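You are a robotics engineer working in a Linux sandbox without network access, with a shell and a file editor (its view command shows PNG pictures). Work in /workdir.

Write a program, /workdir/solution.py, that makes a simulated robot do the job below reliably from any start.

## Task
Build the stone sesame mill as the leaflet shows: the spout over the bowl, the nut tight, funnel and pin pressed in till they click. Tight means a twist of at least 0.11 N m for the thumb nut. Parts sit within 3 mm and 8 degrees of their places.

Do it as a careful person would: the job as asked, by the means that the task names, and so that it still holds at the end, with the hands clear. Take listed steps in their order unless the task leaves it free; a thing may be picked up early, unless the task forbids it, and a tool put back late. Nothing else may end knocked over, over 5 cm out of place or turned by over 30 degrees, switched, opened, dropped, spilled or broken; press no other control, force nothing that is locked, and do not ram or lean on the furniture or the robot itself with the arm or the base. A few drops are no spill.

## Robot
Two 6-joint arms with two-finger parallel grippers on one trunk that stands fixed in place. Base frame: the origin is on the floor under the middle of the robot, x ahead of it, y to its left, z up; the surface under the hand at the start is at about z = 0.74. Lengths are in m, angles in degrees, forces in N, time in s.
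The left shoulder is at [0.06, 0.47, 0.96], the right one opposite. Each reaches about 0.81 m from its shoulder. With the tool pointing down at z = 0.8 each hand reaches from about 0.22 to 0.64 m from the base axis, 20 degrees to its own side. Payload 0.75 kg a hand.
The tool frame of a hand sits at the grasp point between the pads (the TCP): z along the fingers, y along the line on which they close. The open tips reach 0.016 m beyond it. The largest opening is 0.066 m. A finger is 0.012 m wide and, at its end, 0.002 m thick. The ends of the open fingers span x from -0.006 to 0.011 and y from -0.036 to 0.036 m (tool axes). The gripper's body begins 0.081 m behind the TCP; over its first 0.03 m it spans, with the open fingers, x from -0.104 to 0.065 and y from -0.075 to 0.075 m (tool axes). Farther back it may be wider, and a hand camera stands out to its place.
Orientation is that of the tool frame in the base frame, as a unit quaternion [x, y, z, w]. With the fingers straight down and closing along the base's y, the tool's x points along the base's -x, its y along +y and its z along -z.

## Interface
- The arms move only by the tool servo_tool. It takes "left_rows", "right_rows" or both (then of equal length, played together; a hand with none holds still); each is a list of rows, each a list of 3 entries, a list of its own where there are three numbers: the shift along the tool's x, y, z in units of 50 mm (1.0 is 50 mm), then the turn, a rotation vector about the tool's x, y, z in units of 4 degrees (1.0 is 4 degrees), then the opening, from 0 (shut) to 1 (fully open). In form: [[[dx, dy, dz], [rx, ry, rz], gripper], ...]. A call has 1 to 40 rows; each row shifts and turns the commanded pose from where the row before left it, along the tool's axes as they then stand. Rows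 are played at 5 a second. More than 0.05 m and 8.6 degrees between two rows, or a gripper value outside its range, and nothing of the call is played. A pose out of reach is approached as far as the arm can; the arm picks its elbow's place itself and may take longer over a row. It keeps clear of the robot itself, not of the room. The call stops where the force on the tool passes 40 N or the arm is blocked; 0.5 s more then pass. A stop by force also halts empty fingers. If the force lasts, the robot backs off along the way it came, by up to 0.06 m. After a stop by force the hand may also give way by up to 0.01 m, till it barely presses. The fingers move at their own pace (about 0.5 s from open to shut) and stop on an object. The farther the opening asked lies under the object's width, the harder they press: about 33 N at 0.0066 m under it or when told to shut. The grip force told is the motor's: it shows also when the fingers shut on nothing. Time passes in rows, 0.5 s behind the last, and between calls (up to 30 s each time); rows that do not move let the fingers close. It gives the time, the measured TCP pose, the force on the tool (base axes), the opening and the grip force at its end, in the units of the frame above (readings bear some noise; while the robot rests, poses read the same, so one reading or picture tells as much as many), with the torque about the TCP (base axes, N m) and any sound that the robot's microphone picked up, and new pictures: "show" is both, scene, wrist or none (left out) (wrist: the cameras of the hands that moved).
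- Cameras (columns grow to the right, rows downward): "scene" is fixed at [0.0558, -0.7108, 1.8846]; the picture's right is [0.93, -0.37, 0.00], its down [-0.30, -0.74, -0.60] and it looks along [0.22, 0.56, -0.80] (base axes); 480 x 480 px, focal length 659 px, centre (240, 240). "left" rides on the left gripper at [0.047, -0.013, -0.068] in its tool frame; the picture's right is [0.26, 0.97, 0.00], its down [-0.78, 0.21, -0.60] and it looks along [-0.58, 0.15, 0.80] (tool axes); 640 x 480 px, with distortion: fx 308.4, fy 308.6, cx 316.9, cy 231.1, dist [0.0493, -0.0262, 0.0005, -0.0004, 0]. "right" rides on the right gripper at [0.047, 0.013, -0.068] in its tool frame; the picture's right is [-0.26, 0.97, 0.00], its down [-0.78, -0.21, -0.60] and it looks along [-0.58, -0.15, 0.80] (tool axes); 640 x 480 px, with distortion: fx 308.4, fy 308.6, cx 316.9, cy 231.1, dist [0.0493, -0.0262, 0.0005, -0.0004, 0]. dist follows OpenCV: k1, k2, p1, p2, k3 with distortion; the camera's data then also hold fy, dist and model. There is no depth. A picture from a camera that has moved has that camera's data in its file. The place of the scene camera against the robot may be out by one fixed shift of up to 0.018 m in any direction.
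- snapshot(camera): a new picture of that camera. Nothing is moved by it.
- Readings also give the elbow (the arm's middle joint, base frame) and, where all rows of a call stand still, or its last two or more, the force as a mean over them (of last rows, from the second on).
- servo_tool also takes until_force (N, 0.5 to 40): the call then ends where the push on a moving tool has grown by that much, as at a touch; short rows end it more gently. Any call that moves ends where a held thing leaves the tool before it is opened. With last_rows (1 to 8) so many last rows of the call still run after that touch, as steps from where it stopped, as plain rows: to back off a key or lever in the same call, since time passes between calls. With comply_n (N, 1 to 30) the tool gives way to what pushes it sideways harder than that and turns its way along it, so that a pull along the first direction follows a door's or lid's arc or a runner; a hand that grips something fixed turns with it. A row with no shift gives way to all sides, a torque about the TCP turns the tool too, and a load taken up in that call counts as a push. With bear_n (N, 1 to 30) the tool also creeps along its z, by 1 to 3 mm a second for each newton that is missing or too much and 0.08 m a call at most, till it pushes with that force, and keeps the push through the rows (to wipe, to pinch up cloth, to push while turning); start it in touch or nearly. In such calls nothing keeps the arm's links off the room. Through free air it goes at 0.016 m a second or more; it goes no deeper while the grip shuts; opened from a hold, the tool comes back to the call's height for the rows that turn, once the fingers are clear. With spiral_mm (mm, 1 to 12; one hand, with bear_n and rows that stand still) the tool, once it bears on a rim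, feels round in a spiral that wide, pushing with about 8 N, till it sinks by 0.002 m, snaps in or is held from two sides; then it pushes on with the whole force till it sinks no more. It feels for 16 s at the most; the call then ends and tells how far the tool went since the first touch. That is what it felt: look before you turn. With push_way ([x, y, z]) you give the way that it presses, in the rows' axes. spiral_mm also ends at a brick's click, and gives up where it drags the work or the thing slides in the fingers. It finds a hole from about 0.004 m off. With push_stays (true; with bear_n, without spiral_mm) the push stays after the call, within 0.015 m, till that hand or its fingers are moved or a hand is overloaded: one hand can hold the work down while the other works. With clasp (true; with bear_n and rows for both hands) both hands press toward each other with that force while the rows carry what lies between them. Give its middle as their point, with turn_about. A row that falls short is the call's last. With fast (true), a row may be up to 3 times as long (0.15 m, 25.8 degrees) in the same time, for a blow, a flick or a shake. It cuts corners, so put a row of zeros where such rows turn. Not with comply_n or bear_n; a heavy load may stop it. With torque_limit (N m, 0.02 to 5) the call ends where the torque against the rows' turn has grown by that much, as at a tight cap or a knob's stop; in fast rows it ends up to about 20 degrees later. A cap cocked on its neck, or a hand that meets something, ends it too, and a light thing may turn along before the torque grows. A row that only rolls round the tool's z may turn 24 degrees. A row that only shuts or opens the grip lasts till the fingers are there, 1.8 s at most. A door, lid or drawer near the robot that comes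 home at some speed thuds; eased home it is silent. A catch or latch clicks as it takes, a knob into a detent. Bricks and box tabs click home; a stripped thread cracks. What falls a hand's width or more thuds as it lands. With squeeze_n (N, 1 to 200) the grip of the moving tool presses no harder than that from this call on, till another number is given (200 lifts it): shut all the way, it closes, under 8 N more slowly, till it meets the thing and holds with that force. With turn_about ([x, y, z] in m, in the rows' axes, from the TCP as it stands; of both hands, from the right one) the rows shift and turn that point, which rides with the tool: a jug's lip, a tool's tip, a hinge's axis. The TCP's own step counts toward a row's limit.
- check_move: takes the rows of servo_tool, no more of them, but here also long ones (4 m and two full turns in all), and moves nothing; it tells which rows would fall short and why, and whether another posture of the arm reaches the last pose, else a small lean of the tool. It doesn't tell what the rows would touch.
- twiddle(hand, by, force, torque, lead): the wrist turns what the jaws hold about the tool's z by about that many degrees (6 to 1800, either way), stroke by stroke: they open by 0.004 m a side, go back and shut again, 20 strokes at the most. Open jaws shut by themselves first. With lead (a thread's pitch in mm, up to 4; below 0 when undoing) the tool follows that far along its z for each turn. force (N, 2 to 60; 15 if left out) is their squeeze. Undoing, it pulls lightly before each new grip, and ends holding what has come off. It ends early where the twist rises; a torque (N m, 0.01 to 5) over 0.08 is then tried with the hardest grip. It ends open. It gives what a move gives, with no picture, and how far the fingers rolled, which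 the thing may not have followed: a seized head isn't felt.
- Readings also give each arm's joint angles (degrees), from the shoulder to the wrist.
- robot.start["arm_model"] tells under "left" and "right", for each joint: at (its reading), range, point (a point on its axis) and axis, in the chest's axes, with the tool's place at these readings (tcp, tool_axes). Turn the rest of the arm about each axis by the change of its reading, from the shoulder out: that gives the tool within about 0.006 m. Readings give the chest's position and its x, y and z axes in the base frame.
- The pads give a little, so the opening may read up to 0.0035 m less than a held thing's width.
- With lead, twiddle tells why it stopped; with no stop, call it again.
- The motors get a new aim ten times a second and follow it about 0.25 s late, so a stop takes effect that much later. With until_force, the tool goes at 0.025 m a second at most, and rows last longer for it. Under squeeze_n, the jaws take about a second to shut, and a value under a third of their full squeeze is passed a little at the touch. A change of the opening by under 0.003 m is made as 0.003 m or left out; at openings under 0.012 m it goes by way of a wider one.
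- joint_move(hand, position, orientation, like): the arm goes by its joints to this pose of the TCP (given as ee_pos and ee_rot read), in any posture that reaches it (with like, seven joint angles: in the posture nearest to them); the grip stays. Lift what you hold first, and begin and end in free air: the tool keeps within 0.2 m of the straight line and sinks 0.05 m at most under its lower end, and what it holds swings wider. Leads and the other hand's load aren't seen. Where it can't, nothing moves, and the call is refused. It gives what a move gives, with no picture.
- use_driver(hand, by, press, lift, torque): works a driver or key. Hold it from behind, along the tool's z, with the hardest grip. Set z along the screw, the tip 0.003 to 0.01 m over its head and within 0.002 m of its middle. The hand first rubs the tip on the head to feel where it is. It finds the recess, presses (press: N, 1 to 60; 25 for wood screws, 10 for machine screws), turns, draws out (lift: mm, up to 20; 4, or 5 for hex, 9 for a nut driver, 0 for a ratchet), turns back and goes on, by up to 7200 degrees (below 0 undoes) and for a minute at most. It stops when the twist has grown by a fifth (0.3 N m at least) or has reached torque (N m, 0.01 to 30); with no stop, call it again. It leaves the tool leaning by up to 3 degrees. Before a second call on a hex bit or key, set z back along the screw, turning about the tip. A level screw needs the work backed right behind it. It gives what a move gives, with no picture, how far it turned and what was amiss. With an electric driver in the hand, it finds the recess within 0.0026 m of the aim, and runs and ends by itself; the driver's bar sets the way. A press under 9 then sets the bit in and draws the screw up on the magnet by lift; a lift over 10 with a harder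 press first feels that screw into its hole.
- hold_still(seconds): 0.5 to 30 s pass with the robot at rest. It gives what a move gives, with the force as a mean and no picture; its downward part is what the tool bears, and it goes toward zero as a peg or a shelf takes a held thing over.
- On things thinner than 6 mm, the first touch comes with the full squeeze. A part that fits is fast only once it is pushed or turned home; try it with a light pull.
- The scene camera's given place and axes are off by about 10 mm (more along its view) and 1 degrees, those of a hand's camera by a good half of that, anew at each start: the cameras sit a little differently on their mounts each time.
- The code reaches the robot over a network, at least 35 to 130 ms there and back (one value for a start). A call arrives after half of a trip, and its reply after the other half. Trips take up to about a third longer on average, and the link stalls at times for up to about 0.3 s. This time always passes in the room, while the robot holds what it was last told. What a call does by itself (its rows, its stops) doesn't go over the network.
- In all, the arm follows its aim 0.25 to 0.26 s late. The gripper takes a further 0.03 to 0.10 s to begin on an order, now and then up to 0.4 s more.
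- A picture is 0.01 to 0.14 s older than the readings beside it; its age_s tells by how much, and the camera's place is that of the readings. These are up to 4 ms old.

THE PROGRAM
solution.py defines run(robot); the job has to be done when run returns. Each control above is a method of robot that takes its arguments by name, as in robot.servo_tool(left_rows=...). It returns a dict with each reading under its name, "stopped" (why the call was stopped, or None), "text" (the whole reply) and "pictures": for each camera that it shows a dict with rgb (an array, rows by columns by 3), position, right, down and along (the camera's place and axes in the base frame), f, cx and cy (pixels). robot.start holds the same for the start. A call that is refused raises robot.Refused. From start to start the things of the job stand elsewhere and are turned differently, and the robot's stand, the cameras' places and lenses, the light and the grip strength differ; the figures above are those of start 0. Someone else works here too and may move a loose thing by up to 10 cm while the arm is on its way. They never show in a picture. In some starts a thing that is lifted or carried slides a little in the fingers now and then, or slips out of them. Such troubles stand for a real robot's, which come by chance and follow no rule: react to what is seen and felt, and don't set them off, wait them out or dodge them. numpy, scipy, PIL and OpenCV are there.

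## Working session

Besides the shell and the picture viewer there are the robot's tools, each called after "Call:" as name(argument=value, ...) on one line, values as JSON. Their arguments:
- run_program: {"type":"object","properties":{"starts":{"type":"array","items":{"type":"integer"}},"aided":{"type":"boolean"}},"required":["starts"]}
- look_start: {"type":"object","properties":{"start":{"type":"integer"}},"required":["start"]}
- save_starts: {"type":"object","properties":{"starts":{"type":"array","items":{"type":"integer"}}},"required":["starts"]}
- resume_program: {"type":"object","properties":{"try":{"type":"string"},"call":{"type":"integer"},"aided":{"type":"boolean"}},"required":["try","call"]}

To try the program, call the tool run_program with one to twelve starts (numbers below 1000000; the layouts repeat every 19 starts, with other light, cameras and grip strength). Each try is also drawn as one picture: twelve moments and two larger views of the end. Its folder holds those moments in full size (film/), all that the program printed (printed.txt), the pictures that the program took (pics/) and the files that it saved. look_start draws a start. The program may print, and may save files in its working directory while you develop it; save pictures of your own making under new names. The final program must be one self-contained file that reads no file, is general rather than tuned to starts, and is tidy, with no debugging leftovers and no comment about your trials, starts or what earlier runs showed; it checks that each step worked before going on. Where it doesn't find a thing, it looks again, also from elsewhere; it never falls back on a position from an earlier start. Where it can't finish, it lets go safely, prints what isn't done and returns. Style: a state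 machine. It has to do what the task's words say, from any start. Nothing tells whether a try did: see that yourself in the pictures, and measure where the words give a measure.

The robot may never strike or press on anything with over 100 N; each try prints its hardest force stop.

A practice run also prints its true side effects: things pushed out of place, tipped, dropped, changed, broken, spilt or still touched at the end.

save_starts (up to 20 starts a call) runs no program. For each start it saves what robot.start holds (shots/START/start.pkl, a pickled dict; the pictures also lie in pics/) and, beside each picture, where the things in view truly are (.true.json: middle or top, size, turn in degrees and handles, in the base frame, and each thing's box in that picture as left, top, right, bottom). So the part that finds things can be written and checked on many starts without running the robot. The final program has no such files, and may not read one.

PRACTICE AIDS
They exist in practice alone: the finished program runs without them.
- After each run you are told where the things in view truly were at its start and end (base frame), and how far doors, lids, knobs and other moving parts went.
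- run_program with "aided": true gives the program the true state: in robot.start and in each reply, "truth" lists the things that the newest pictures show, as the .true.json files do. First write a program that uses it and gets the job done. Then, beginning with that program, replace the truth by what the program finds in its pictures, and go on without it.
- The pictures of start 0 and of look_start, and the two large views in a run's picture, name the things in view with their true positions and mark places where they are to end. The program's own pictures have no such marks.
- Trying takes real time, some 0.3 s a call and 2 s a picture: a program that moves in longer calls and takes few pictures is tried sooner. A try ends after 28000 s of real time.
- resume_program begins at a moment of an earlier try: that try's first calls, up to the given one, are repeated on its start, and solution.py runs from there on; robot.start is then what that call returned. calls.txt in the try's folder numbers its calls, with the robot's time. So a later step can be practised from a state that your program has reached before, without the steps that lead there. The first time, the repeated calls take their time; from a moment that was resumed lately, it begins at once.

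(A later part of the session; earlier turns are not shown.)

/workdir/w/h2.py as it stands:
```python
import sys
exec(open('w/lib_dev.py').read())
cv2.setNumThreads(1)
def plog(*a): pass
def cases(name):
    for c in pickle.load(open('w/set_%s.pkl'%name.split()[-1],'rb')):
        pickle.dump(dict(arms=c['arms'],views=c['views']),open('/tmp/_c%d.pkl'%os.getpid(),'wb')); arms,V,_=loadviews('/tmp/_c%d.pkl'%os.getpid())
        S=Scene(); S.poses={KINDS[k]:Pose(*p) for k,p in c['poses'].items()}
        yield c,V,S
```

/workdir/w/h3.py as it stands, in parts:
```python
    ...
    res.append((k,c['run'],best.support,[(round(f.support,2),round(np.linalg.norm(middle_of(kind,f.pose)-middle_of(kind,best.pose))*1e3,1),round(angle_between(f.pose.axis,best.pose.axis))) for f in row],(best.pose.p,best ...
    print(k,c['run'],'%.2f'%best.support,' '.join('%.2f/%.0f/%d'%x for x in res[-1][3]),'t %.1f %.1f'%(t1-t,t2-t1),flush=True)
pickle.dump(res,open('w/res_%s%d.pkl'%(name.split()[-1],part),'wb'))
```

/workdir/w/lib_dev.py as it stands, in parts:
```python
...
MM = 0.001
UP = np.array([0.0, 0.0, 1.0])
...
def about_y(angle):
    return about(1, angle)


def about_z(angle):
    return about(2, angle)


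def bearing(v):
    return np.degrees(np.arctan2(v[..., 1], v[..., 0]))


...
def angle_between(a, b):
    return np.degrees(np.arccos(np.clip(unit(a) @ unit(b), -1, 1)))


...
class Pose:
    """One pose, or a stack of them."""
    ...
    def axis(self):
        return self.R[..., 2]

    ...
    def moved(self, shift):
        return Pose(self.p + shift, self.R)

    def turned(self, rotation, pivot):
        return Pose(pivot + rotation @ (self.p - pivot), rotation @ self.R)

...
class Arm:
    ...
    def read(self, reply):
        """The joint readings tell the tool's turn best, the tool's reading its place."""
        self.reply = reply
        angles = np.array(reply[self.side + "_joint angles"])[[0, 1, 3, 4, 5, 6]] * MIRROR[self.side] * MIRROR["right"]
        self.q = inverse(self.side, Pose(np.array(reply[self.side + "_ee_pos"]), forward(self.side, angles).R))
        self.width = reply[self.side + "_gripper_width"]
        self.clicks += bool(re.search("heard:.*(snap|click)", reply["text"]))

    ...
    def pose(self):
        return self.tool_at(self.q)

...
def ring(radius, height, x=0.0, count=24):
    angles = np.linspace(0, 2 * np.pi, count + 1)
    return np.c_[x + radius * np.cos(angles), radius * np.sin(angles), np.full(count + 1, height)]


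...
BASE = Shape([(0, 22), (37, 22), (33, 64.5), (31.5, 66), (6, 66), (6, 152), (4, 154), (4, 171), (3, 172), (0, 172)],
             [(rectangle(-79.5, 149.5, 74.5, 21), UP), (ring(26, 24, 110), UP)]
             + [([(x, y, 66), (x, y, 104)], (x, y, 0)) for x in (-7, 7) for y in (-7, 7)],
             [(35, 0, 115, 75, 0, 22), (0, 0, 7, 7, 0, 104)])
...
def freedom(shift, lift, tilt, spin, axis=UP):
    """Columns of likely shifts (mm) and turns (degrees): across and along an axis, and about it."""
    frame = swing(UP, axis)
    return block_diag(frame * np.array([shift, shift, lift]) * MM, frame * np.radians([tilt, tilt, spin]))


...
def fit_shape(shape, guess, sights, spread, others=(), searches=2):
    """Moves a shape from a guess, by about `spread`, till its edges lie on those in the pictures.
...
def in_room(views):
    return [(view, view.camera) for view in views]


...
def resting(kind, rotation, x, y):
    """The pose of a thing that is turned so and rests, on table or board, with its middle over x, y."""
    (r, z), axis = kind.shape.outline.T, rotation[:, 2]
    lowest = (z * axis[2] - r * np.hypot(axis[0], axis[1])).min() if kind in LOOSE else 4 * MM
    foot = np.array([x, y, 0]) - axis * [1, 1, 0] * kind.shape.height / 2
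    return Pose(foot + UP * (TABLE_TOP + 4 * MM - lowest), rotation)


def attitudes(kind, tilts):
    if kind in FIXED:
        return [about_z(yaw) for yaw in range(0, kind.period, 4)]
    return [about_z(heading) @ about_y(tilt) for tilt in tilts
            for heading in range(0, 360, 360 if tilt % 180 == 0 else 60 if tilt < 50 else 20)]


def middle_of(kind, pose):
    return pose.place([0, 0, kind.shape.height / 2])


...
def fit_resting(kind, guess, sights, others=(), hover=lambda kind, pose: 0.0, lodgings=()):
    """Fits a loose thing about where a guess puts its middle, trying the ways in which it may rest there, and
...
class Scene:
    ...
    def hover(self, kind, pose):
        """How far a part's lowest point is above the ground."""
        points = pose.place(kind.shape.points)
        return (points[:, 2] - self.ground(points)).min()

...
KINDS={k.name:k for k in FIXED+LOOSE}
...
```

```bash
cd /workdir; cat > w/h4.py <<'E'
exec(open('w/h2.py').read())
name,part=sys.argv[1],int(sys.argv[2]); kind=KINDS[name]
def attempt(pose, flat, sights, searches,others,hover,shift=3):
    slack = min(9.0, 0.2 / kind.shape.radius)
    tilt = slack if not flat else 0.5 if abs(pose.axis[2]) > 0.99 else 1.5
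    spread = freedom(shift, 2.5 if flat else 3.5, tilt, 2 if kind.period else slack)
    fit = fit_shape(kind.shape, pose, sights, spread, others, searches)
    sunk = np.clip((-hover(kind, fit.pose) - 4 * MM) / 0.015, 0, 0.5)
    return replace(fit, support=fit.support * ((1.0 if flat else 0.9) - sunk) * min(fit.count / 30, 1))
def climb(best,sights,others,hover):
    for _ in range(3):
        m=middle_of(kind,best.pose); h=bearing(best.pose.axis); out=[best]
        for a,s,f in itertools.product((-16,-8,0,8,16),(-4.5,0,4.5),(0,180)):
            p=resting(kind,about_z(h+f)@about_y(kind.tilts[0]),*(m+about_z(h)@[a*MM,s*MM,0])[:2]); out.append(attempt(p.moved(-hover(kind,p)*UP),True,sights,2,others,hover))
        last,best=best,max(out,key=lambda f:f.support)
        if best.support<last.support+.02: break
    return best
def wide(g,a,sights,others,hover):
    m=middle_of(kind,g); out=[]
    for s in np.vstack([ring(7*MM,0,count=6)[1:],ring(14*MM,0,count=12)[1:]]):
        for R in attitudes(kind,kind.tilts[:1]):
            p=resting(kind,R,*(m+s)[:2]); out.append(attempt(p.moved(-hover(kind,p)*UP),True,sights[:2],1,others,hover))
    out=sorted(out,key=lambda f:-f.support)[:4]
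    return max([a]+[attempt(f.pose,True,sights,2,others,hover) for f in out],key=lambda f:f.support)
rnd=np.random.default_rng(1); res=[]
for k,(c,V,S) in enumerate(cases(name)):
    if k%2!=part or (c['sup']>.4 and k%6>1): continue
    F=Pose(*c['fit']); sights=in_room(V); others=[(BASE,S.poses[base])]
    row=[]
    for g in (F.moved(-c['moved']*MM).turned(about_z(rnd.normal()*10),middle_of(kind,F)),F.moved(about_z(rnd.uniform(0,360))@[.011,0,0])):
        t=time.time(); a=fit_resting(kind,g,sights,others,S.hover); t1=time.time()
        b=climb(a,sights,others,S.hover); t2=time.time(); d=wide(g,a,sights,others,S.hover); t3=time.time()
        row+=[a,b,d]
    best=max(row,key=lambda f:f.support)
    r=[(round(f.support,2),round(np.linalg.norm(middle_of(kind,f.pose)-middle_of(kind,best.pose))*1e3,1),round(angle_between(f.pose.axis,best.pose.axis))) for f in row]
    print(k,c['run'],'%.2f'%best.support,' '.join('%.2f/%.0f/%d'%x for x in r),'t %.1f %.1f %.1f'%(t1-t,t2-t1,t3-t2),flush=True)
E
cat > w/h5.py <<'E'
import sys,numpy as np
R=[l.split() for f in sys.argv[1:] for l in open(f)]
R=[r for r in R if float(r[2])>.3]; n=len(R[0])-3-4
bad=np.array([[int(x.split('/')[1])>2 or int(x.split('/')[2])>8 for x in r[3:3+n]] for r in R]); sup=np.array([[float(x.split('/')[0]) for x in r[3:3+n]] for r in R])
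print(len(R),'wrong',bad.sum(0),'wrong and convincing',(bad&(sup>.34)).sum(0),'mean support',sup.mean(0).round(3),R[-1][-4:])
for r,b in zip(R,bad):
    if b[[1,2,4,5]].any(): print(' '.join(r[:3+n]))
E
export OMP_NUM_THREADS=1 OPENBLAS_NUM_THREADS=1; (python w/h4.py "handle pin" 0 > w/o1.txt 2>&1 & python w/h4.py "handle pin" 1 > w/o2.txt 2>&1; wait); python w/h5.py w/o1.txt w/o2.txt
```

```text
45 wrong [15  1  2 45  8  9] wrong and convincing [3 0 2 8 1 3] mean support [0.452 0.555 0.558 0.236 0.518 0.513] ['t', '0.7', '1.0', '3.6']
18 034_start76 0.61 0.60/0/0 0.61/0/0 0.61/0/0 0.23/12/147 0.29/11/30 0.61/0/0
42 036_start92 0.62 0.26/5/1 0.61/0/0 0.62/0/0 0.28/13/164 0.62/0/0 0.42/4/167
48 036_start94 0.35 0.23/6/168 0.35/0/0 0.35/0/0 0.26/15/166 0.26/12/167 0.35/0/0
66 042_start114 0.58 0.56/0/0 0.56/0/0 0.58/0/0 0.14/14/138 0.15/17/42 0.56/0/0
76 045_start132 0.35 0.34/0/0 0.35/0/0 0.34/0/0 0.17/7/167 0.35/0/0 0.18/6/166
94 048_start6 0.56 0.35/17/2 0.56/0/0 0.45/3/1 0.12/20/168 0.56/0/0 0.34/16/2
1 033_start57 0.54 0.54/0/0 0.54/0/0 0.54/0/0 0.13/8/96 0.14/7/105 0.54/0/0
19 034_start77 0.57 0.57/0/0 0.57/0/0 0.57/0/0 0.27/28/97 0.27/28/97 0.27/28/97
31 035_start86 0.63 0.62/0/0 0.63/0/0 0.62/0/0 0.12/8/1 0.63/0/0 0.17/5/2
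47 036_start94 0.33 0.32/0/0 0.33/0/0 0.32/0/0 0.25/7/1 0.26/12/167 0.26/12/167
61 042_start110 0.52 0.52/0/0 0.52/0/0 0.52/0/0 0.30/8/1 0.36/11/1 0.35/11/2
67 042_start114 0.69 0.16/13/116 0.20/16/46 0.67/0/0 0.19/9/168 0.69/0/0 0.68/0/0
73 045_start130 0.59 0.57/0/0 0.57/0/0 0.57/0/0 0.16/12/1 0.59/0/0 0.22/1/165
91 048_start149 0.59 0.42/6/2 0.59/0/0 0.42/6/2 0.21/6/1 0.59/0/0 0.58/0/0
95 048_start6 0.57 0.33/17/2 0.57/0/0 0.57/0/0 0.10/24/99 0.12/17/82 0.37/13/3
```

```bash
cd /workdir; export OMP_NUM_THREADS=1 OPENBLAS_NUM_THREADS=1; (timeout 560 python w/h4.py funnel 0 > w/o3.txt 2>&1 & timeout 560 python w/h4.py funnel 1 > w/o4.txt 2>&1; wait); python w/h5.py w/o3.txt w/o4.txt
```

```text
86 wrong [14 13  6 26 15  3] wrong and convincing [1 0 0 0 0 0] mean support [0.395 0.411 0.435 0.333 0.397 0.432] ['t', '0.9', '0.7', '4.3']
0 033_start50 0.39 0.15/26/133 0.25/6/15 0.15/26/133 0.39/0/0 0.39/0/0 0.39/0/0
58 035_start72 0.33 0.32/0/0 0.33/0/0 0.33/0/0 0.10/6/129 0.10/6/129 0.33/0/0
60 035_start76 0.58 0.58/0/0 0.58/0/0 0.58/0/0 0.22/15/15 0.22/15/15 0.58/0/0
66 035_start86 0.61 0.61/0/0 0.61/0/0 0.61/0/0 0.28/12/38 0.28/12/38 0.60/0/0
68 035_start87 0.54 0.09/35/80 0.10/35/81 0.53/0/0 0.16/8/15 0.52/0/0 0.54/0/0
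84 036_start93 0.50 0.50/0/0 0.50/0/0 0.50/0/0 0.16/16/110 0.20/18/98 0.50/0/0
96 042_start107 0.32 0.11/21/113 0.12/21/114 0.15/5/14 0.32/0/0 0.32/0/0 0.32/0/0
122 045_start134 0.37 0.36/0/0 0.36/0/0 0.37/0/0 0.22/13/80 0.22/13/80 0.37/0/0
134 048_start0 0.34 0.33/0/0 0.34/0/0 0.33/0/0 0.15/12/112 0.15/12/112 0.33/0/0
148 048_start149 0.48 0.09/5/129 0.19/16/112 0.48/0/0 0.07/5/128 0.17/16/112 0.48/0/0
152 048_start149 0.52 0.06/37/25 0.12/13/28 0.52/0/0 0.52/0/0 0.52/0/0 0.52/0/0
156 048_start6 0.68 0.11/22/91 0.15/25/87 0.68/0/0 0.12/25/96 0.12/25/96 0.15/26/0
1 033_start50 0.37 0.22/3/13 0.23/4/12 0.22/3/13 0.37/0/0 0.37/0/0 0.37/0/0
39 034_start69 0.37 0.13/31/90 0.13/31/90 0.14/23/123 0.37/0/0 0.37/0/0 0.37/0/0
55 034_start81 0.47 0.45/0/0 0.47/0/0 0.46/0/0 0.15/23/109 0.20/17/109 0.46/0/0
73 035_start90 0.55 0.52/0/0 0.52/0/0 0.55/0/0 0.14/16/111 0.15/16/113 0.50/0/0
85 036_start94 0.45 0.16/31/141 0.16/31/141 0.44/0/0 0.39/0/0 0.45/0/0 0.42/0/0
95 042_start107 0.33 0.11/29/122 0.11/29/122 0.12/29/122 0.33/0/0 0.33/0/0 0.33/0/0
97 042_start107 0.31 0.12/27/127 0.18/4/12 0.12/18/121 0.31/0/0 0.31/0/0 0.31/0/0
113 045_start129 0.40 0.40/0/0 0.40/0/0 0.40/0/0 0.11/17/90 0.12/16/80 0.38/0/0
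135 048_start0 0.33 0.30/1/1 0.33/0/0 0.32/1/1 0.11/18/84 0.11/19/94 0.31/0/1
137 048_start0 0.46 0.07/17/114 0.16/17/112 0.46/0/0 0.07/26/78 0.13/18/91 0.20/40/141
139 048_start0 0.42 0.11/26/126 0.13/25/125 0.42/0/0 0.18/42/146 0.18/42/146 0.18/42/146
141 048_start0 0.52 0.48/0/0 0.52/0/0 0.50/0/0 0.15/10/16 0.15/10/16 0.49/0/0
```

```bash
cd /workdir; ls; ls w | head -100; wc -l src/*.py; diff -r src w/src_bak16
```

```text
pics
runs
shots
solution.py
src
start0
w
L.py
an.py
an2.py
an3.py
ba.py
cal007.py
cal13.pkl
cal2.pkl
cal7.pkl
close13.pkl
design.py
det.py
dev.py
e.py
e0.py
e1.py
e10.py
e11.py
e2.py
e3.py
e4.py
e5.py
e6.py
e7.py
e8.py
e9.py
ed.py
ed1.py
ed2.py
ed3.py
ed4.py
ed5.py
ed6.py
f1.py
f2.py
final.py
final_v1.py
final_v2.py
fl2.py
fleck.py
g1.py
g2.py
g3.py
g4.py
g5.py
g6.py
g7.py
gt.pkl
gt.py
h1.py
h2.py
h3.py
h4.py
h5.py
inhand.pkl
kv.py
lib0.py
lib_dev.py
lib_old.py
mem.txt
mk.sh
mont.py
o1.txt
o2.txt
o3.txt
o4.txt
p40.py
p41.py
p60.py
p61.py
p62.py
p63.py
pin1.py
pin2.py
pin3.py
pl.py
pm.py
poses13.pkl
res_pin0.pkl
res_pin1.pkl
resume.txt
s1.py
s2.py
s3.py
s4.py
s5.py
s6.py
s7.py
scenes_a.png
scenes_b.png
scenes_c.png
set_funnel.pkl
set_pin.pkl
src_bak1
src_bak10
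src_bak11
src_bak12
src_bak13
src_bak14
src_bak15
    36 src/00_head.py
   144 src/10_geom.py
   159 src/20_arm.py
    86 src/30_view.py
   114 src/35_calib.py
   110 src/40_shape.py
    86 src/42_parts.py
   150 src/45_fit.py
   255 src/50_find.py
   154 src/55_scene.py
   290 src/60_plan.py
   154 src/70_work.py
   659 src/80_build.py
  2397 total
diff -r src/10_geom.py w/src_bak16/10_geom.py
107c107
< JOINT_HIGH = np.array([120.0, 80.0, 158.0, 160.0, 120.0, 168.0])
---
> JOINT_HIGH = np.array([120.0, 78.0, 158.0, 160.0, 120.0, 168.0])
diff -r src/55_scene.py w/src_bak16/55_scene.py
5c5
< TRUNK, COLUMN_RADIUS, REACH = (0.17, 0.3), 0.09, 0.745
---
> TRUNK, COLUMN_RADIUS, REACH = (0.17, 0.3), 0.09, 0.73
diff -r src/60_plan.py w/src_bak16/60_plan.py
88,89d87
< # A small part that none of its grasps reaches is pinched any which way; the height is that above the ground.
< PINCH = Hold(0.055, ((3, 16.5), (6, 16.5)), STEEP, 15, shallow=True)
101d98
<     pinched: bool = False
207,222c204
<         return best if best.worth > 0 else self.fetching(kind)
< 
<     def fetching(self, kind):
<         """A move that pinches a small part and only brings it to a handier place; or None."""
<         start, moves = self.scene.poses[kind], []
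<         middle = middle_of(kind, start)
<         lying = upright([*middle[:2], self.scene.ground(middle)]).inverse() @ start
<         grasps = lying.inverse() @ PINCH.grasps
<         taking = self.merits(kind, start, grasps, PINCH) - PINCH.drawbacks.repeat(len(HEADINGS))
<         side, best = np.unravel_index(taking.argmax(), taking.shape)
<         for spot in self.scene.free_spots(kind, [self.arms[side]]) if kind.small and taking.max() > 0 else ():
<             for heading in HEADINGS[::3]:
<                 goal = upright([*spot[:2], self.scene.ground(spot)], heading) @ lying
<                 worth = self.merits(kind, goal, grasps[[best]], PINCH)[side, 0]
<                 moves += [Move(worth, self.arms[side], grasps[best], goal, to_seat=False, pinched=True)] if worth > 0 else []
<         return max(moves, key=lambda move: move.worth, default=None)
---
>         return best if best.worth > 0 else None
diff -r src/80_build.py w/src_bak16/80_build.py
114c114
<         return later < min(now - 0.3, 2.0) if now > 0 else later < 0 and self.planner.fetching(kind) is not None
---
>         return later < min(now - 0.3, 2.0) and now > 0
167,168d166
<         if move.pinched:
<             return False
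406c404
<         kind, move, hold = self.kind, self.move, PINCH if self.move.pinched else HOLDS[self.kind]
---
>         kind, move, hold = self.kind, self.move, HOLDS[self.kind]
425c423
<         if arm.width < 4 * MM or not (move.pinched or -8 * MM < arm.width - hold.width < 4 * MM):
---
>         if not max(hold.width - 8 * MM, 4 * MM) < arm.width < hold.width + 4 * MM:
```

```bash
cd /workdir; cp w/final_v2.py solution.py; cat src/50_find.py; cat w/h4.py; cat w/h5.py; cat w/h2.py
```

```text
# ---------------------------------------------------------------- finding things on the table

AREA_CORNER, AREA_SIZE, CELL = np.array([0.17, -0.72]), np.array([0.64, 1.44]), 2 * MM


def area_spots(cell, height):
    axes = (AREA_CORNER[k] + cell * np.arange(round(AREA_SIZE[k] / cell)) for k in (0, 1))
    return np.stack(np.meshgrid(*axes, height, indexing="ij"), -1)[:, :, 0]


def cells_of(points):
    cells = np.round((np.asarray(points)[..., :2] - AREA_CORNER) / CELL)
    return tuple(np.moveaxis(np.clip(cells, 0, np.round(AREA_SIZE / CELL) - 1).astype(int), -1, 0))


def on_slab(kind, pose, points, margin=0.0):
    """Which points lie over the rectangle of a board or of the base."""
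    corners, local = kind.shape.wires[:4, 0, :2], pose.local(points)[..., :2]
    return ((local > corners.min(0) - margin) & (local < corners.max(0) + margin)).all(-1)


def log_tones(rgb):
    red, green, blue = np.moveaxis(np.log(np.asarray(rgb, np.float32) + 4), -1, 0)
    return np.stack([red - green, green - blue, (red + green + blue) / 3], -1)


def table_tones(view):
    """Tones at a grid of spots on the table's plane that the view shows."""
    local = view.camera.local(area_spots(8 * MM, TABLE_TOP)[10:64, 15:150].reshape(-1, 3))
    pixels = view.pixels(local)
    return log_tones(sample(view.rgb, pixels[None])[0][view.shows(pixels) & (local[:, 2] > 0.05)])


def colour_cast(views):
    """A camera's tone of the grey table, which is the brightest and least brown large surface."""
    tones = np.vstack([table_tones(view) for view in views])
    plain = tones @ [-3, -3, 1]
    return np.median(tones[plain > np.percentile(plain, 65)], 0)


def white_of(view):
    tones, cast = table_tones(view), view.arm.cast
    grey = tones[np.abs(tones[:, :2] - cast[:2]).max(1) < 0.05, 2]
    return np.r_[cast[:2], np.percentile(grey, 60) if len(grey) > 60 else cast[2]].astype(np.float32)


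def tone_density(tones, tone):
    mean, spread = map(np.float32, tone)
    return (1 + (((tones - mean) / spread) ** 2).sum(-1) / 5) ** -4 / spread.prod()


class Mosaic:
    """Several views laid on one level plane: their tones, and the edges on which they agree.
    What the `known` things hide, each given as a cloud of points, is left out."""

    def __init__(self, views, level, cell, known=()):
        self.cell, self.spots = cell, area_spots(cell, level).astype(np.float32)
        size = self.spots.shape[:2]
        total, self.tones = np.zeros(size, np.float32), np.zeros((*size, 3), np.float32)
        self.edges = np.zeros((2, *size), np.float32)
        for view in views:
            camera = view.camera
            local = (self.spots - np.float32(camera.p)) @ np.float32(camera.R)
            pixels = view.pixels(local)
            shown = cv2.erode(np.uint8(view.shows(pixels, known) & (local[..., 2] > 0.05)), np.ones((5, 5), np.uint8))
            weight = shown * np.float32((camera.p[2] - level) ** 2 / np.einsum("ijk,ijk->ij", local, local)) ** 2
            tones = log_tones(sample(cv2.GaussianBlur(view.rgb, (0, 0), 400 * cell), pixels)) - white_of(view)
            dx, dy = (cv2.Sobel(tones, -1, *order, scale=0.25) for order in ((0, 1), (1, 0)))
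            xx, yy, xy = (np.einsum("ijk,ijk->ij", a, b) for a, b in ((dx, dx), (dy, dy), (dx, dy)))
            self.edges += weight * np.array([xx - yy, 2 * xy]) / (xx + yy + 0.1 ** 2)
            self.tones += weight[..., None] * tones
            total += weight
        self.seen = total > 0.05
        self.edges /= total + 0.05
        self.tones /= total[..., None] + 1e-6

    def chance(self, tone, boards, small=False):
        """How likely each cell has this tone rather than that of the ground there or of some coloured part.
        For a small thing, the ground's tone is the one that prevails round about."""
        wood = np.full(self.seen.shape, 0.0 if boards else 0.5, np.float32)
        for kind, pose in boards.items():
            wood += 0.5 * on_slab(kind, pose, self.spots, 5 * MM) + 0.5 * on_slab(kind, pose, self.spots, -5 * MM)
        rivals = [(wood + 0.02, WOOD_TONE), (np.abs(1.02 - wood) * (0.15 if small else 1), TABLE_TONE)]
        rivals += [(1.0, self.prevailing)] if small else []
        rivals += [(0.5, kind.tone) for kind in (pan, collar, funnel, grip)]
        own = tone_density(self.tones, tone)
        rest = sum(share * tone_density(self.tones, other) for share, other in rivals if other is not tone)
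        return np.float32(own / (own + rest + 2) * self.seen)

    @cached_property
    def prevailing(self):
        levels = np.uint8(np.clip(self.tones * [250, 250, 60] + 128.5, 0, 255))
        return (cv2.medianBlur(levels, 2 * int(0.04 / self.cell) + 1) - 128.0) / [250, 250, 60], (0.025, 0.025, 0.09)

    def match(self, chance, points, tangents):
        """For every cell: how well a thing with this outline from above fits the edges there, has the tone
        there and stands out by it from the ground round about."""
        half = int(np.abs(points[:, :2]).max() / self.cell) + 6
        cells = np.round(points[:, :2] / self.cell).astype(np.int32) + half
        doubled = 2 * np.arctan2(tangents[:, 0], -tangents[:, 1])
        agreement = 0
        for edges, part in zip(self.edges, (np.cos(doubled), np.sin(doubled))):
            kernel = np.zeros((2 * half + 1,) * 2, np.float32)
            np.add.at(kernel, tuple(cells.T), part / (len(cells) + 20))
            agreement = agreement + cv2.filter2D(edges, -1, kernel, borderType=cv2.BORDER_CONSTANT)
        inside = cv2.fillConvexPoly(np.zeros_like(kernel), cv2.convexHull(cells[:, ::-1].copy()), 1)
        around = cv2.dilate(inside, np.ones((9, 9))) - cv2.dilate(inside, np.ones((3, 3)))
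        tone, beside = (cv2.filter2D(chance, -1, area / area.sum(), borderType=cv2.BORDER_CONSTANT)
                        for area in (inside, around))
        return np.maximum(agreement + 0.05 + 0.7 * np.maximum(tone - 3 * beside, 0), 0) * tone


def resting(kind, rotation, x, y):
    """The pose of a thing that is turned so and rests, on table or board, with its middle over x, y."""
    (r, z), axis = kind.shape.outline.T, rotation[:, 2]
    lowest = (z * axis[2] - r * np.hypot(axis[0], axis[1])).min() if kind in LOOSE else 4 * MM
    foot = np.array([x, y, 0]) - axis * [1, 1, 0] * kind.shape.height / 2
    return Pose(foot + UP * (TABLE_TOP + 4 * MM - lowest), rotation)


def attitudes(kind, tilts):
    if kind in FIXED:
        return [about_z(yaw) for yaw in range(0, kind.period, 4)]
    return [about_z(heading) @ about_y(tilt) for tilt in tilts
            for heading in range(0, 360, 360 if tilt % 180 == 0 else 60 if tilt < 50 else 20)]


def middle_of(kind, pose):
    return pose.place([0, 0, kind.shape.height / 2])


def showing(views, point, most):
    """The views that show a point from nearest."""
    local = [(view, view.camera.local(point)) for view in views]
    near = [(np.linalg.norm(p), n) for n, (view, p) in enumerate(local) if p[2] > 0.03 and view.shows(view.pixels(p))]
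    return [views[n] for distance, n in sorted(near)[:most] if distance < 0.5]


def fleck_depth(pose, sights):
    """How much darker than their surroundings the runner's flecks are in the pictures, if it lies so."""
    depths = []
    for view, camera in sights:
        grey, seen = np.log(view.rgb.mean(2, dtype=np.float32) + 4), camera.inverse() @ pose
        core, halo = (sample(grey, view.pixels(seen.place(FLECKS[:, None] + ring(radius, 0, count=8) * MM))).mean(1)
                      for radius in (0.9, 3.5))
        shown = view.shows(view.pixels(seen.place(FLECKS))) & ~RUNNER.hides(FLECKS, pose.local(camera.p))
        depths += list(np.clip(halo - core, -0.08, 0.08)[shown])
    return np.mean(depths or [0.0])


def spout_glow(pose, sights, others=()):
    """How well the pictures show the pan's spout if it lies so: redder than the ground beside it and about as red
    as the pan's floor. It is 0 where the spout would be hidden."""
    glow = 0.0
    for view, camera in sights:
        seen = camera.inverse() @ pose
        pixels = view.pixels(seen.place(SPOUT))
        spout, beside = log_tones(sample(view.rgb, pixels))[..., 0]
        floor = np.median(log_tones(sample(view.rgb, view.pixels(seen.place(ring(45, 4)[None] * MM))))[..., 0])
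        shown = view.shows(pixels).all(0) & ~PAN.hides(SPOUT[1], pose.local(camera.p))
        for other, place in others:
            shown &= ~other.hides(place.local(pose.place(SPOUT[0])), place.local(camera.p))
        glow += np.sum(np.clip(spout - np.maximum(beside, floor - 0.25), -0.15, 0.15)[shown] - 0.03)
    return glow


def oriented(kind, pose, sights, others=(), trust=0.0):
    """The pose of a thing that isn't round, turned about its axis the way the pictures show.
    The pan's spout has to glow by `trust` more elsewhere than where the pose has it."""
    if kind is pan:
        ends = [pose.spun(angle) for angle in range(0, 360, 4)]
        pose = max(ends, key=lambda end: spout_glow(end, sights, others) + trust * (end is ends[0]))
    pose = best_spin(kind.shape, pose, sights, 90 if kind is pan else kind.period, others)
    pose = fit_shape(kind.shape, pose, sights, freedom(0.5, 0.5, 0.3, 2), others, 1).pose
    if kind is runner:
        return max((pose, pose.spun(180)), key=lambda end: fleck_depth(end, sights))
    return pose


def fit_resting(kind, guess, sights, others=(), hover=lambda kind, pose: 0.0, lodgings=()):
    """Fits a loose thing about where a guess puts its middle, trying the ways in which it may rest there, and
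    further `lodgings`. `hover` tells how far a pose is above the ground."""
    def attempt(pose, flat, sights, searches):
        slack = min(9.0, 0.2 / kind.shape.radius)
        tilt = slack if not flat else 0.5 if abs(pose.axis[2]) > 0.99 else 1.5
        spread = freedom(shift, 2.5 if flat else 3.5, tilt, 2 if kind.period else slack)
        fit = fit_shape(kind.shape, pose, sights, spread, others, searches)
        sunk = np.clip((-hover(kind, fit.pose) - 4 * MM) / 0.015, 0, 0.5)
        return replace(fit, support=fit.support * ((1.0 if flat else 0.9) - sunk) * min(fit.count / 30, 1)), flat

    # The funnel's bulk lies toward its mouth, and its hollow misleads guesses.
    shift, bulk = (6, 8 * MM) if kind is funnel else (3, 0.0)
    spot = middle_of(kind, guess) + bulk * guess.axis
    starts = [(resting(kind, rotation, *(spot - bulk * rotation[:, 2])[:2]), flat)
              for flat, tilts in ((True, kind.tilts), (False, kind.props)) for rotation in attitudes(kind, tilts)]
    starts = [(pose.moved(-hover(kind, pose) * UP), flat) for pose, flat in starts]
    starts += [(pose, False) for pose in lodgings]
    rough = sorted((attempt(pose, flat, sights[:2], 1) for pose, flat in starts), key=lambda entry: -entry[0].support)
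    starts = [(guess, False), starts[0]] + [(fit.pose, flat) for fit, flat in rough[:3]]
    best, flat = max((attempt(pose, flat, sights, 2) for pose, flat in starts), key=lambda entry: entry[0].support)
    return attempt(oriented(kind, best.pose, sights, others), flat, sights, 1)[0] if kind.period else best


class Finder:
    """Looks for things in a set of views. `boards` holds the poses of the boards as far as they are known."""

    def __init__(self, views, boards, known=()):
        self.views, self.boards, self.known, self.mosaics = views, boards, known, {}

    def mosaic(self, level, cell):
        level = round(level / 0.008 - 0.5) * 0.008 + 0.004
        if (level, cell) not in self.mosaics:
            self.mosaics[level, cell] = Mosaic(self.views, level, cell, self.known)
        return self.mosaics[level, cell]

    def guesses(self, kind, allowed):
        """The likeliest poses of a thing with their scores, at places apart from each other."""
        cell = CELL if kind in LOOSE and kind.shape.radius < 0.04 else 2 * CELL
        rotations = attitudes(kind, [tilt for tilt in kind.tilts if tilt < 100])
        best, which, chances = 0, 0, {}
        for number, rotation in enumerate(rotations):
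            pose = resting(kind, rotation, 0, 0)
            points, tangents, _ = kind.shape.edges(pose.local([0, 0.001, 1.1]), cell)
            points, tangents = pose.place(points), tangents @ rotation.T
            mosaic = self.mosaic(np.median(points[:, 2]), cell)
            if mosaic not in chances:
                chances[mosaic] = mosaic.chance(kind.tone, {} if kind in FIXED else self.boards, kind.small)
            score = mosaic.match(chances[mosaic], points, tangents)
            if kind is pin and abs(rotation[2, 2]) < 0.5:  # what goes on beyond its ends is the edge of something else
                nearby = cv2.dilate(score, np.ones((11, 11)))
                length = rotation[:2, 2] * (kind.shape.height + 0.01) / cell
                score = score - np.maximum(*(np.roll(nearby, np.int32(way * length), (0, 1)) for way in (1, -1)))
            best, which = np.maximum(best, score), np.where(score > best, number, which)
        best = best * allowed[cells_of(mosaic.spots)]
        peaks = (best == ndimage.maximum_filter(best, int(0.04 / cell))) & (best > max(0.02, 0.4 * best.max()))
        peaks = sorted(map(tuple, np.argwhere(peaks)), key=lambda peak: -best[peak])[:8 if kind.small else 3]
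        return [(resting(kind, rotations[which[peak]], *mosaic.spots[peak][:2]), best[peak]) for peak in peaks]

    def settle(self, kind, guess):
        if kind in LOOSE:
            return fit_resting(kind, guess, in_room(showing(self.views, middle_of(kind, guess), 4)))
        fits = [fit_shape(kind.shape, guess.spun(yaw), in_room(self.views), freedom(4, 2, 0.2, 2))
                for yaw in ([0] if kind is base else range(0, kind.period, 90))]
        return max(fits, key=lambda fit: fit.support)

    def find(self, kind, allowed):
        """Poses that a thing may have with its middle in the allowed cells of the area, the likeliest first."""
        fits = [(self.settle(kind, guess), score) for guess, score in self.guesses(kind, allowed)]
        self.log[:] = sorted([(middle_of(kind, f.pose).round(3).tolist(), round(float(s), 3), round(float(f.support), 2), round(float(f.support * s ** 0.5), 3)) for f, s in fits], key=lambda e: -e[3])[:4]  # DEV
        merits = [(fit.support * score ** 0.5, fit.pose) for fit, score in fits]
        return [pose for merit, pose in sorted(merits, key=lambda entry: -entry[0]) if merit > 0.05]

    log = []  # DEV


exec(open('w/h2.py').read())
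name,part=sys.argv[1],int(sys.argv[2]); kind=KINDS[name]
def attempt(pose, flat, sights, searches,others,hover,shift=3):
    slack = min(9.0, 0.2 / kind.shape.radius)
    tilt = slack if not flat else 0.5 if abs(pose.axis[2]) > 0.99 else 1.5
    spread = freedom(shift, 2.5 if flat else 3.5, tilt, 2 if kind.period else slack)
    fit = fit_shape(kind.shape, pose, sights, spread, others, searches)
    sunk = np.clip((-hover(kind, fit.pose) - 4 * MM) / 0.015, 0, 0.5)
    return replace(fit, support=fit.support * ((1.0 if flat else 0.9) - sunk) * min(fit.count / 30, 1))
def climb(best,sights,others,hover):
    for _ in range(3):
        m=middle_of(kind,best.pose); h=bearing(best.pose.axis); out=[best]
        for a,s,f in itertools.product((-16,-8,0,8,16),(-4.5,0,4.5),(0,180)):
            p=resting(kind,about_z(h+f)@about_y(kind.tilts[0]),*(m+about_z(h)@[a*MM,s*MM,0])[:2]); out.append(attempt(p.moved(-hover(kind,p)*UP),True,sights,2,others,hover))
        last,best=best,max(out,key=lambda f:f.support)
        if best.support<last.support+.02: break
    return best
def wide(g,a,sights,others,hover):
    m=middle_of(kind,g); out=[]
    for s in np.vstack([ring(7*MM,0,count=6)[1:],ring(14*MM,0,count=12)[1:]]):
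        for R in attitudes(kind,kind.tilts[:1]):
            p=resting(kind,R,*(m+s)[:2]); out.append(attempt(p.moved(-hover(kind,p)*UP),True,sights[:2],1,others,hover))
    out=sorted(out,key=lambda f:-f.support)[:4]
    return max([a]+[attempt(f.pose,True,sights,2,others,hover) for f in out],key=lambda f:f.support)
rnd=np.random.default_rng(1); res=[]
for k,(c,V,S) in enumerate(cases(name)):
    if k%2!=part or (c['sup']>.4 and k%6>1): continue
    F=Pose(*c['fit']); sights=in_room(V); others=[(BASE,S.poses[base])]
    row=[]
    for g in (F.moved(-c['moved']*MM).turned(about_z(rnd.normal()*10),middle_of(kind,F)),F.moved(about_z(rnd.uniform(0,360))@[.011,0,0])):
        t=time.time(); a=fit_resting(kind,g,sights,others,S.hover); t1=time.time()
        b=climb(a,sights,others,S.hover); t2=time.time(); d=wide(g,a,sights,others,S.hover); t3=time.time()
        row+=[a,b,d]
    best=max(row,key=lambda f:f.support)
    r=[(round(f.support,2),round(np.linalg.norm(middle_of(kind,f.pose)-middle_of(kind,best.pose))*1e3,1),round(angle_between(f.pose.axis,best.pose.axis))) for f in row]
    print(k,c['run'],'%.2f'%best.support,' '.join('%.2f/%.0f/%d'%x for x in r),'t %.1f %.1f %.1f'%(t1-t,t2-t1,t3-t2),flush=True)
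import sys,numpy as np
R=[l.split() for f in sys.argv[1:] for l in open(f)]
R=[r for r in R if float(r[2])>.3]; n=len(R[0])-3-4
bad=np.array([[int(x.split('/')[1])>2 or int(x.split('/')[2])>8 for x in r[3:3+n]] for r in R]); sup=np.array([[float(x.split('/')[0]) for x in r[3:3+n]] for r in R])
print(len(R),'wrong',bad.sum(0),'wrong and convincing',(bad&(sup>.34)).sum(0),'mean support',sup.mean(0).round(3),R[-1][-4:])
for r,b in zip(R,bad):
    if b[[1,2,4,5]].any(): print(' '.join(r[:3+n]))
import sys
exec(open('w/lib_dev.py').read())
cv2.setNumThreads(1)
def plog(*a): pass
def cases(name):
    for c in pickle.load(open('w/set_%s.pkl'%name.split()[-1],'rb')):
        pickle.dump(dict(arms=c['arms'],views=c['views']),open('/tmp/_c%d.pkl'%os.getpid(),'wb')); arms,V,_=loadviews('/tmp/_c%d.pkl'%os.getpid())
        S=Scene(); S.poses={KINDS[k]:Pose(*p) for k,p in c['poses'].items()}
        yield c,V,S
```

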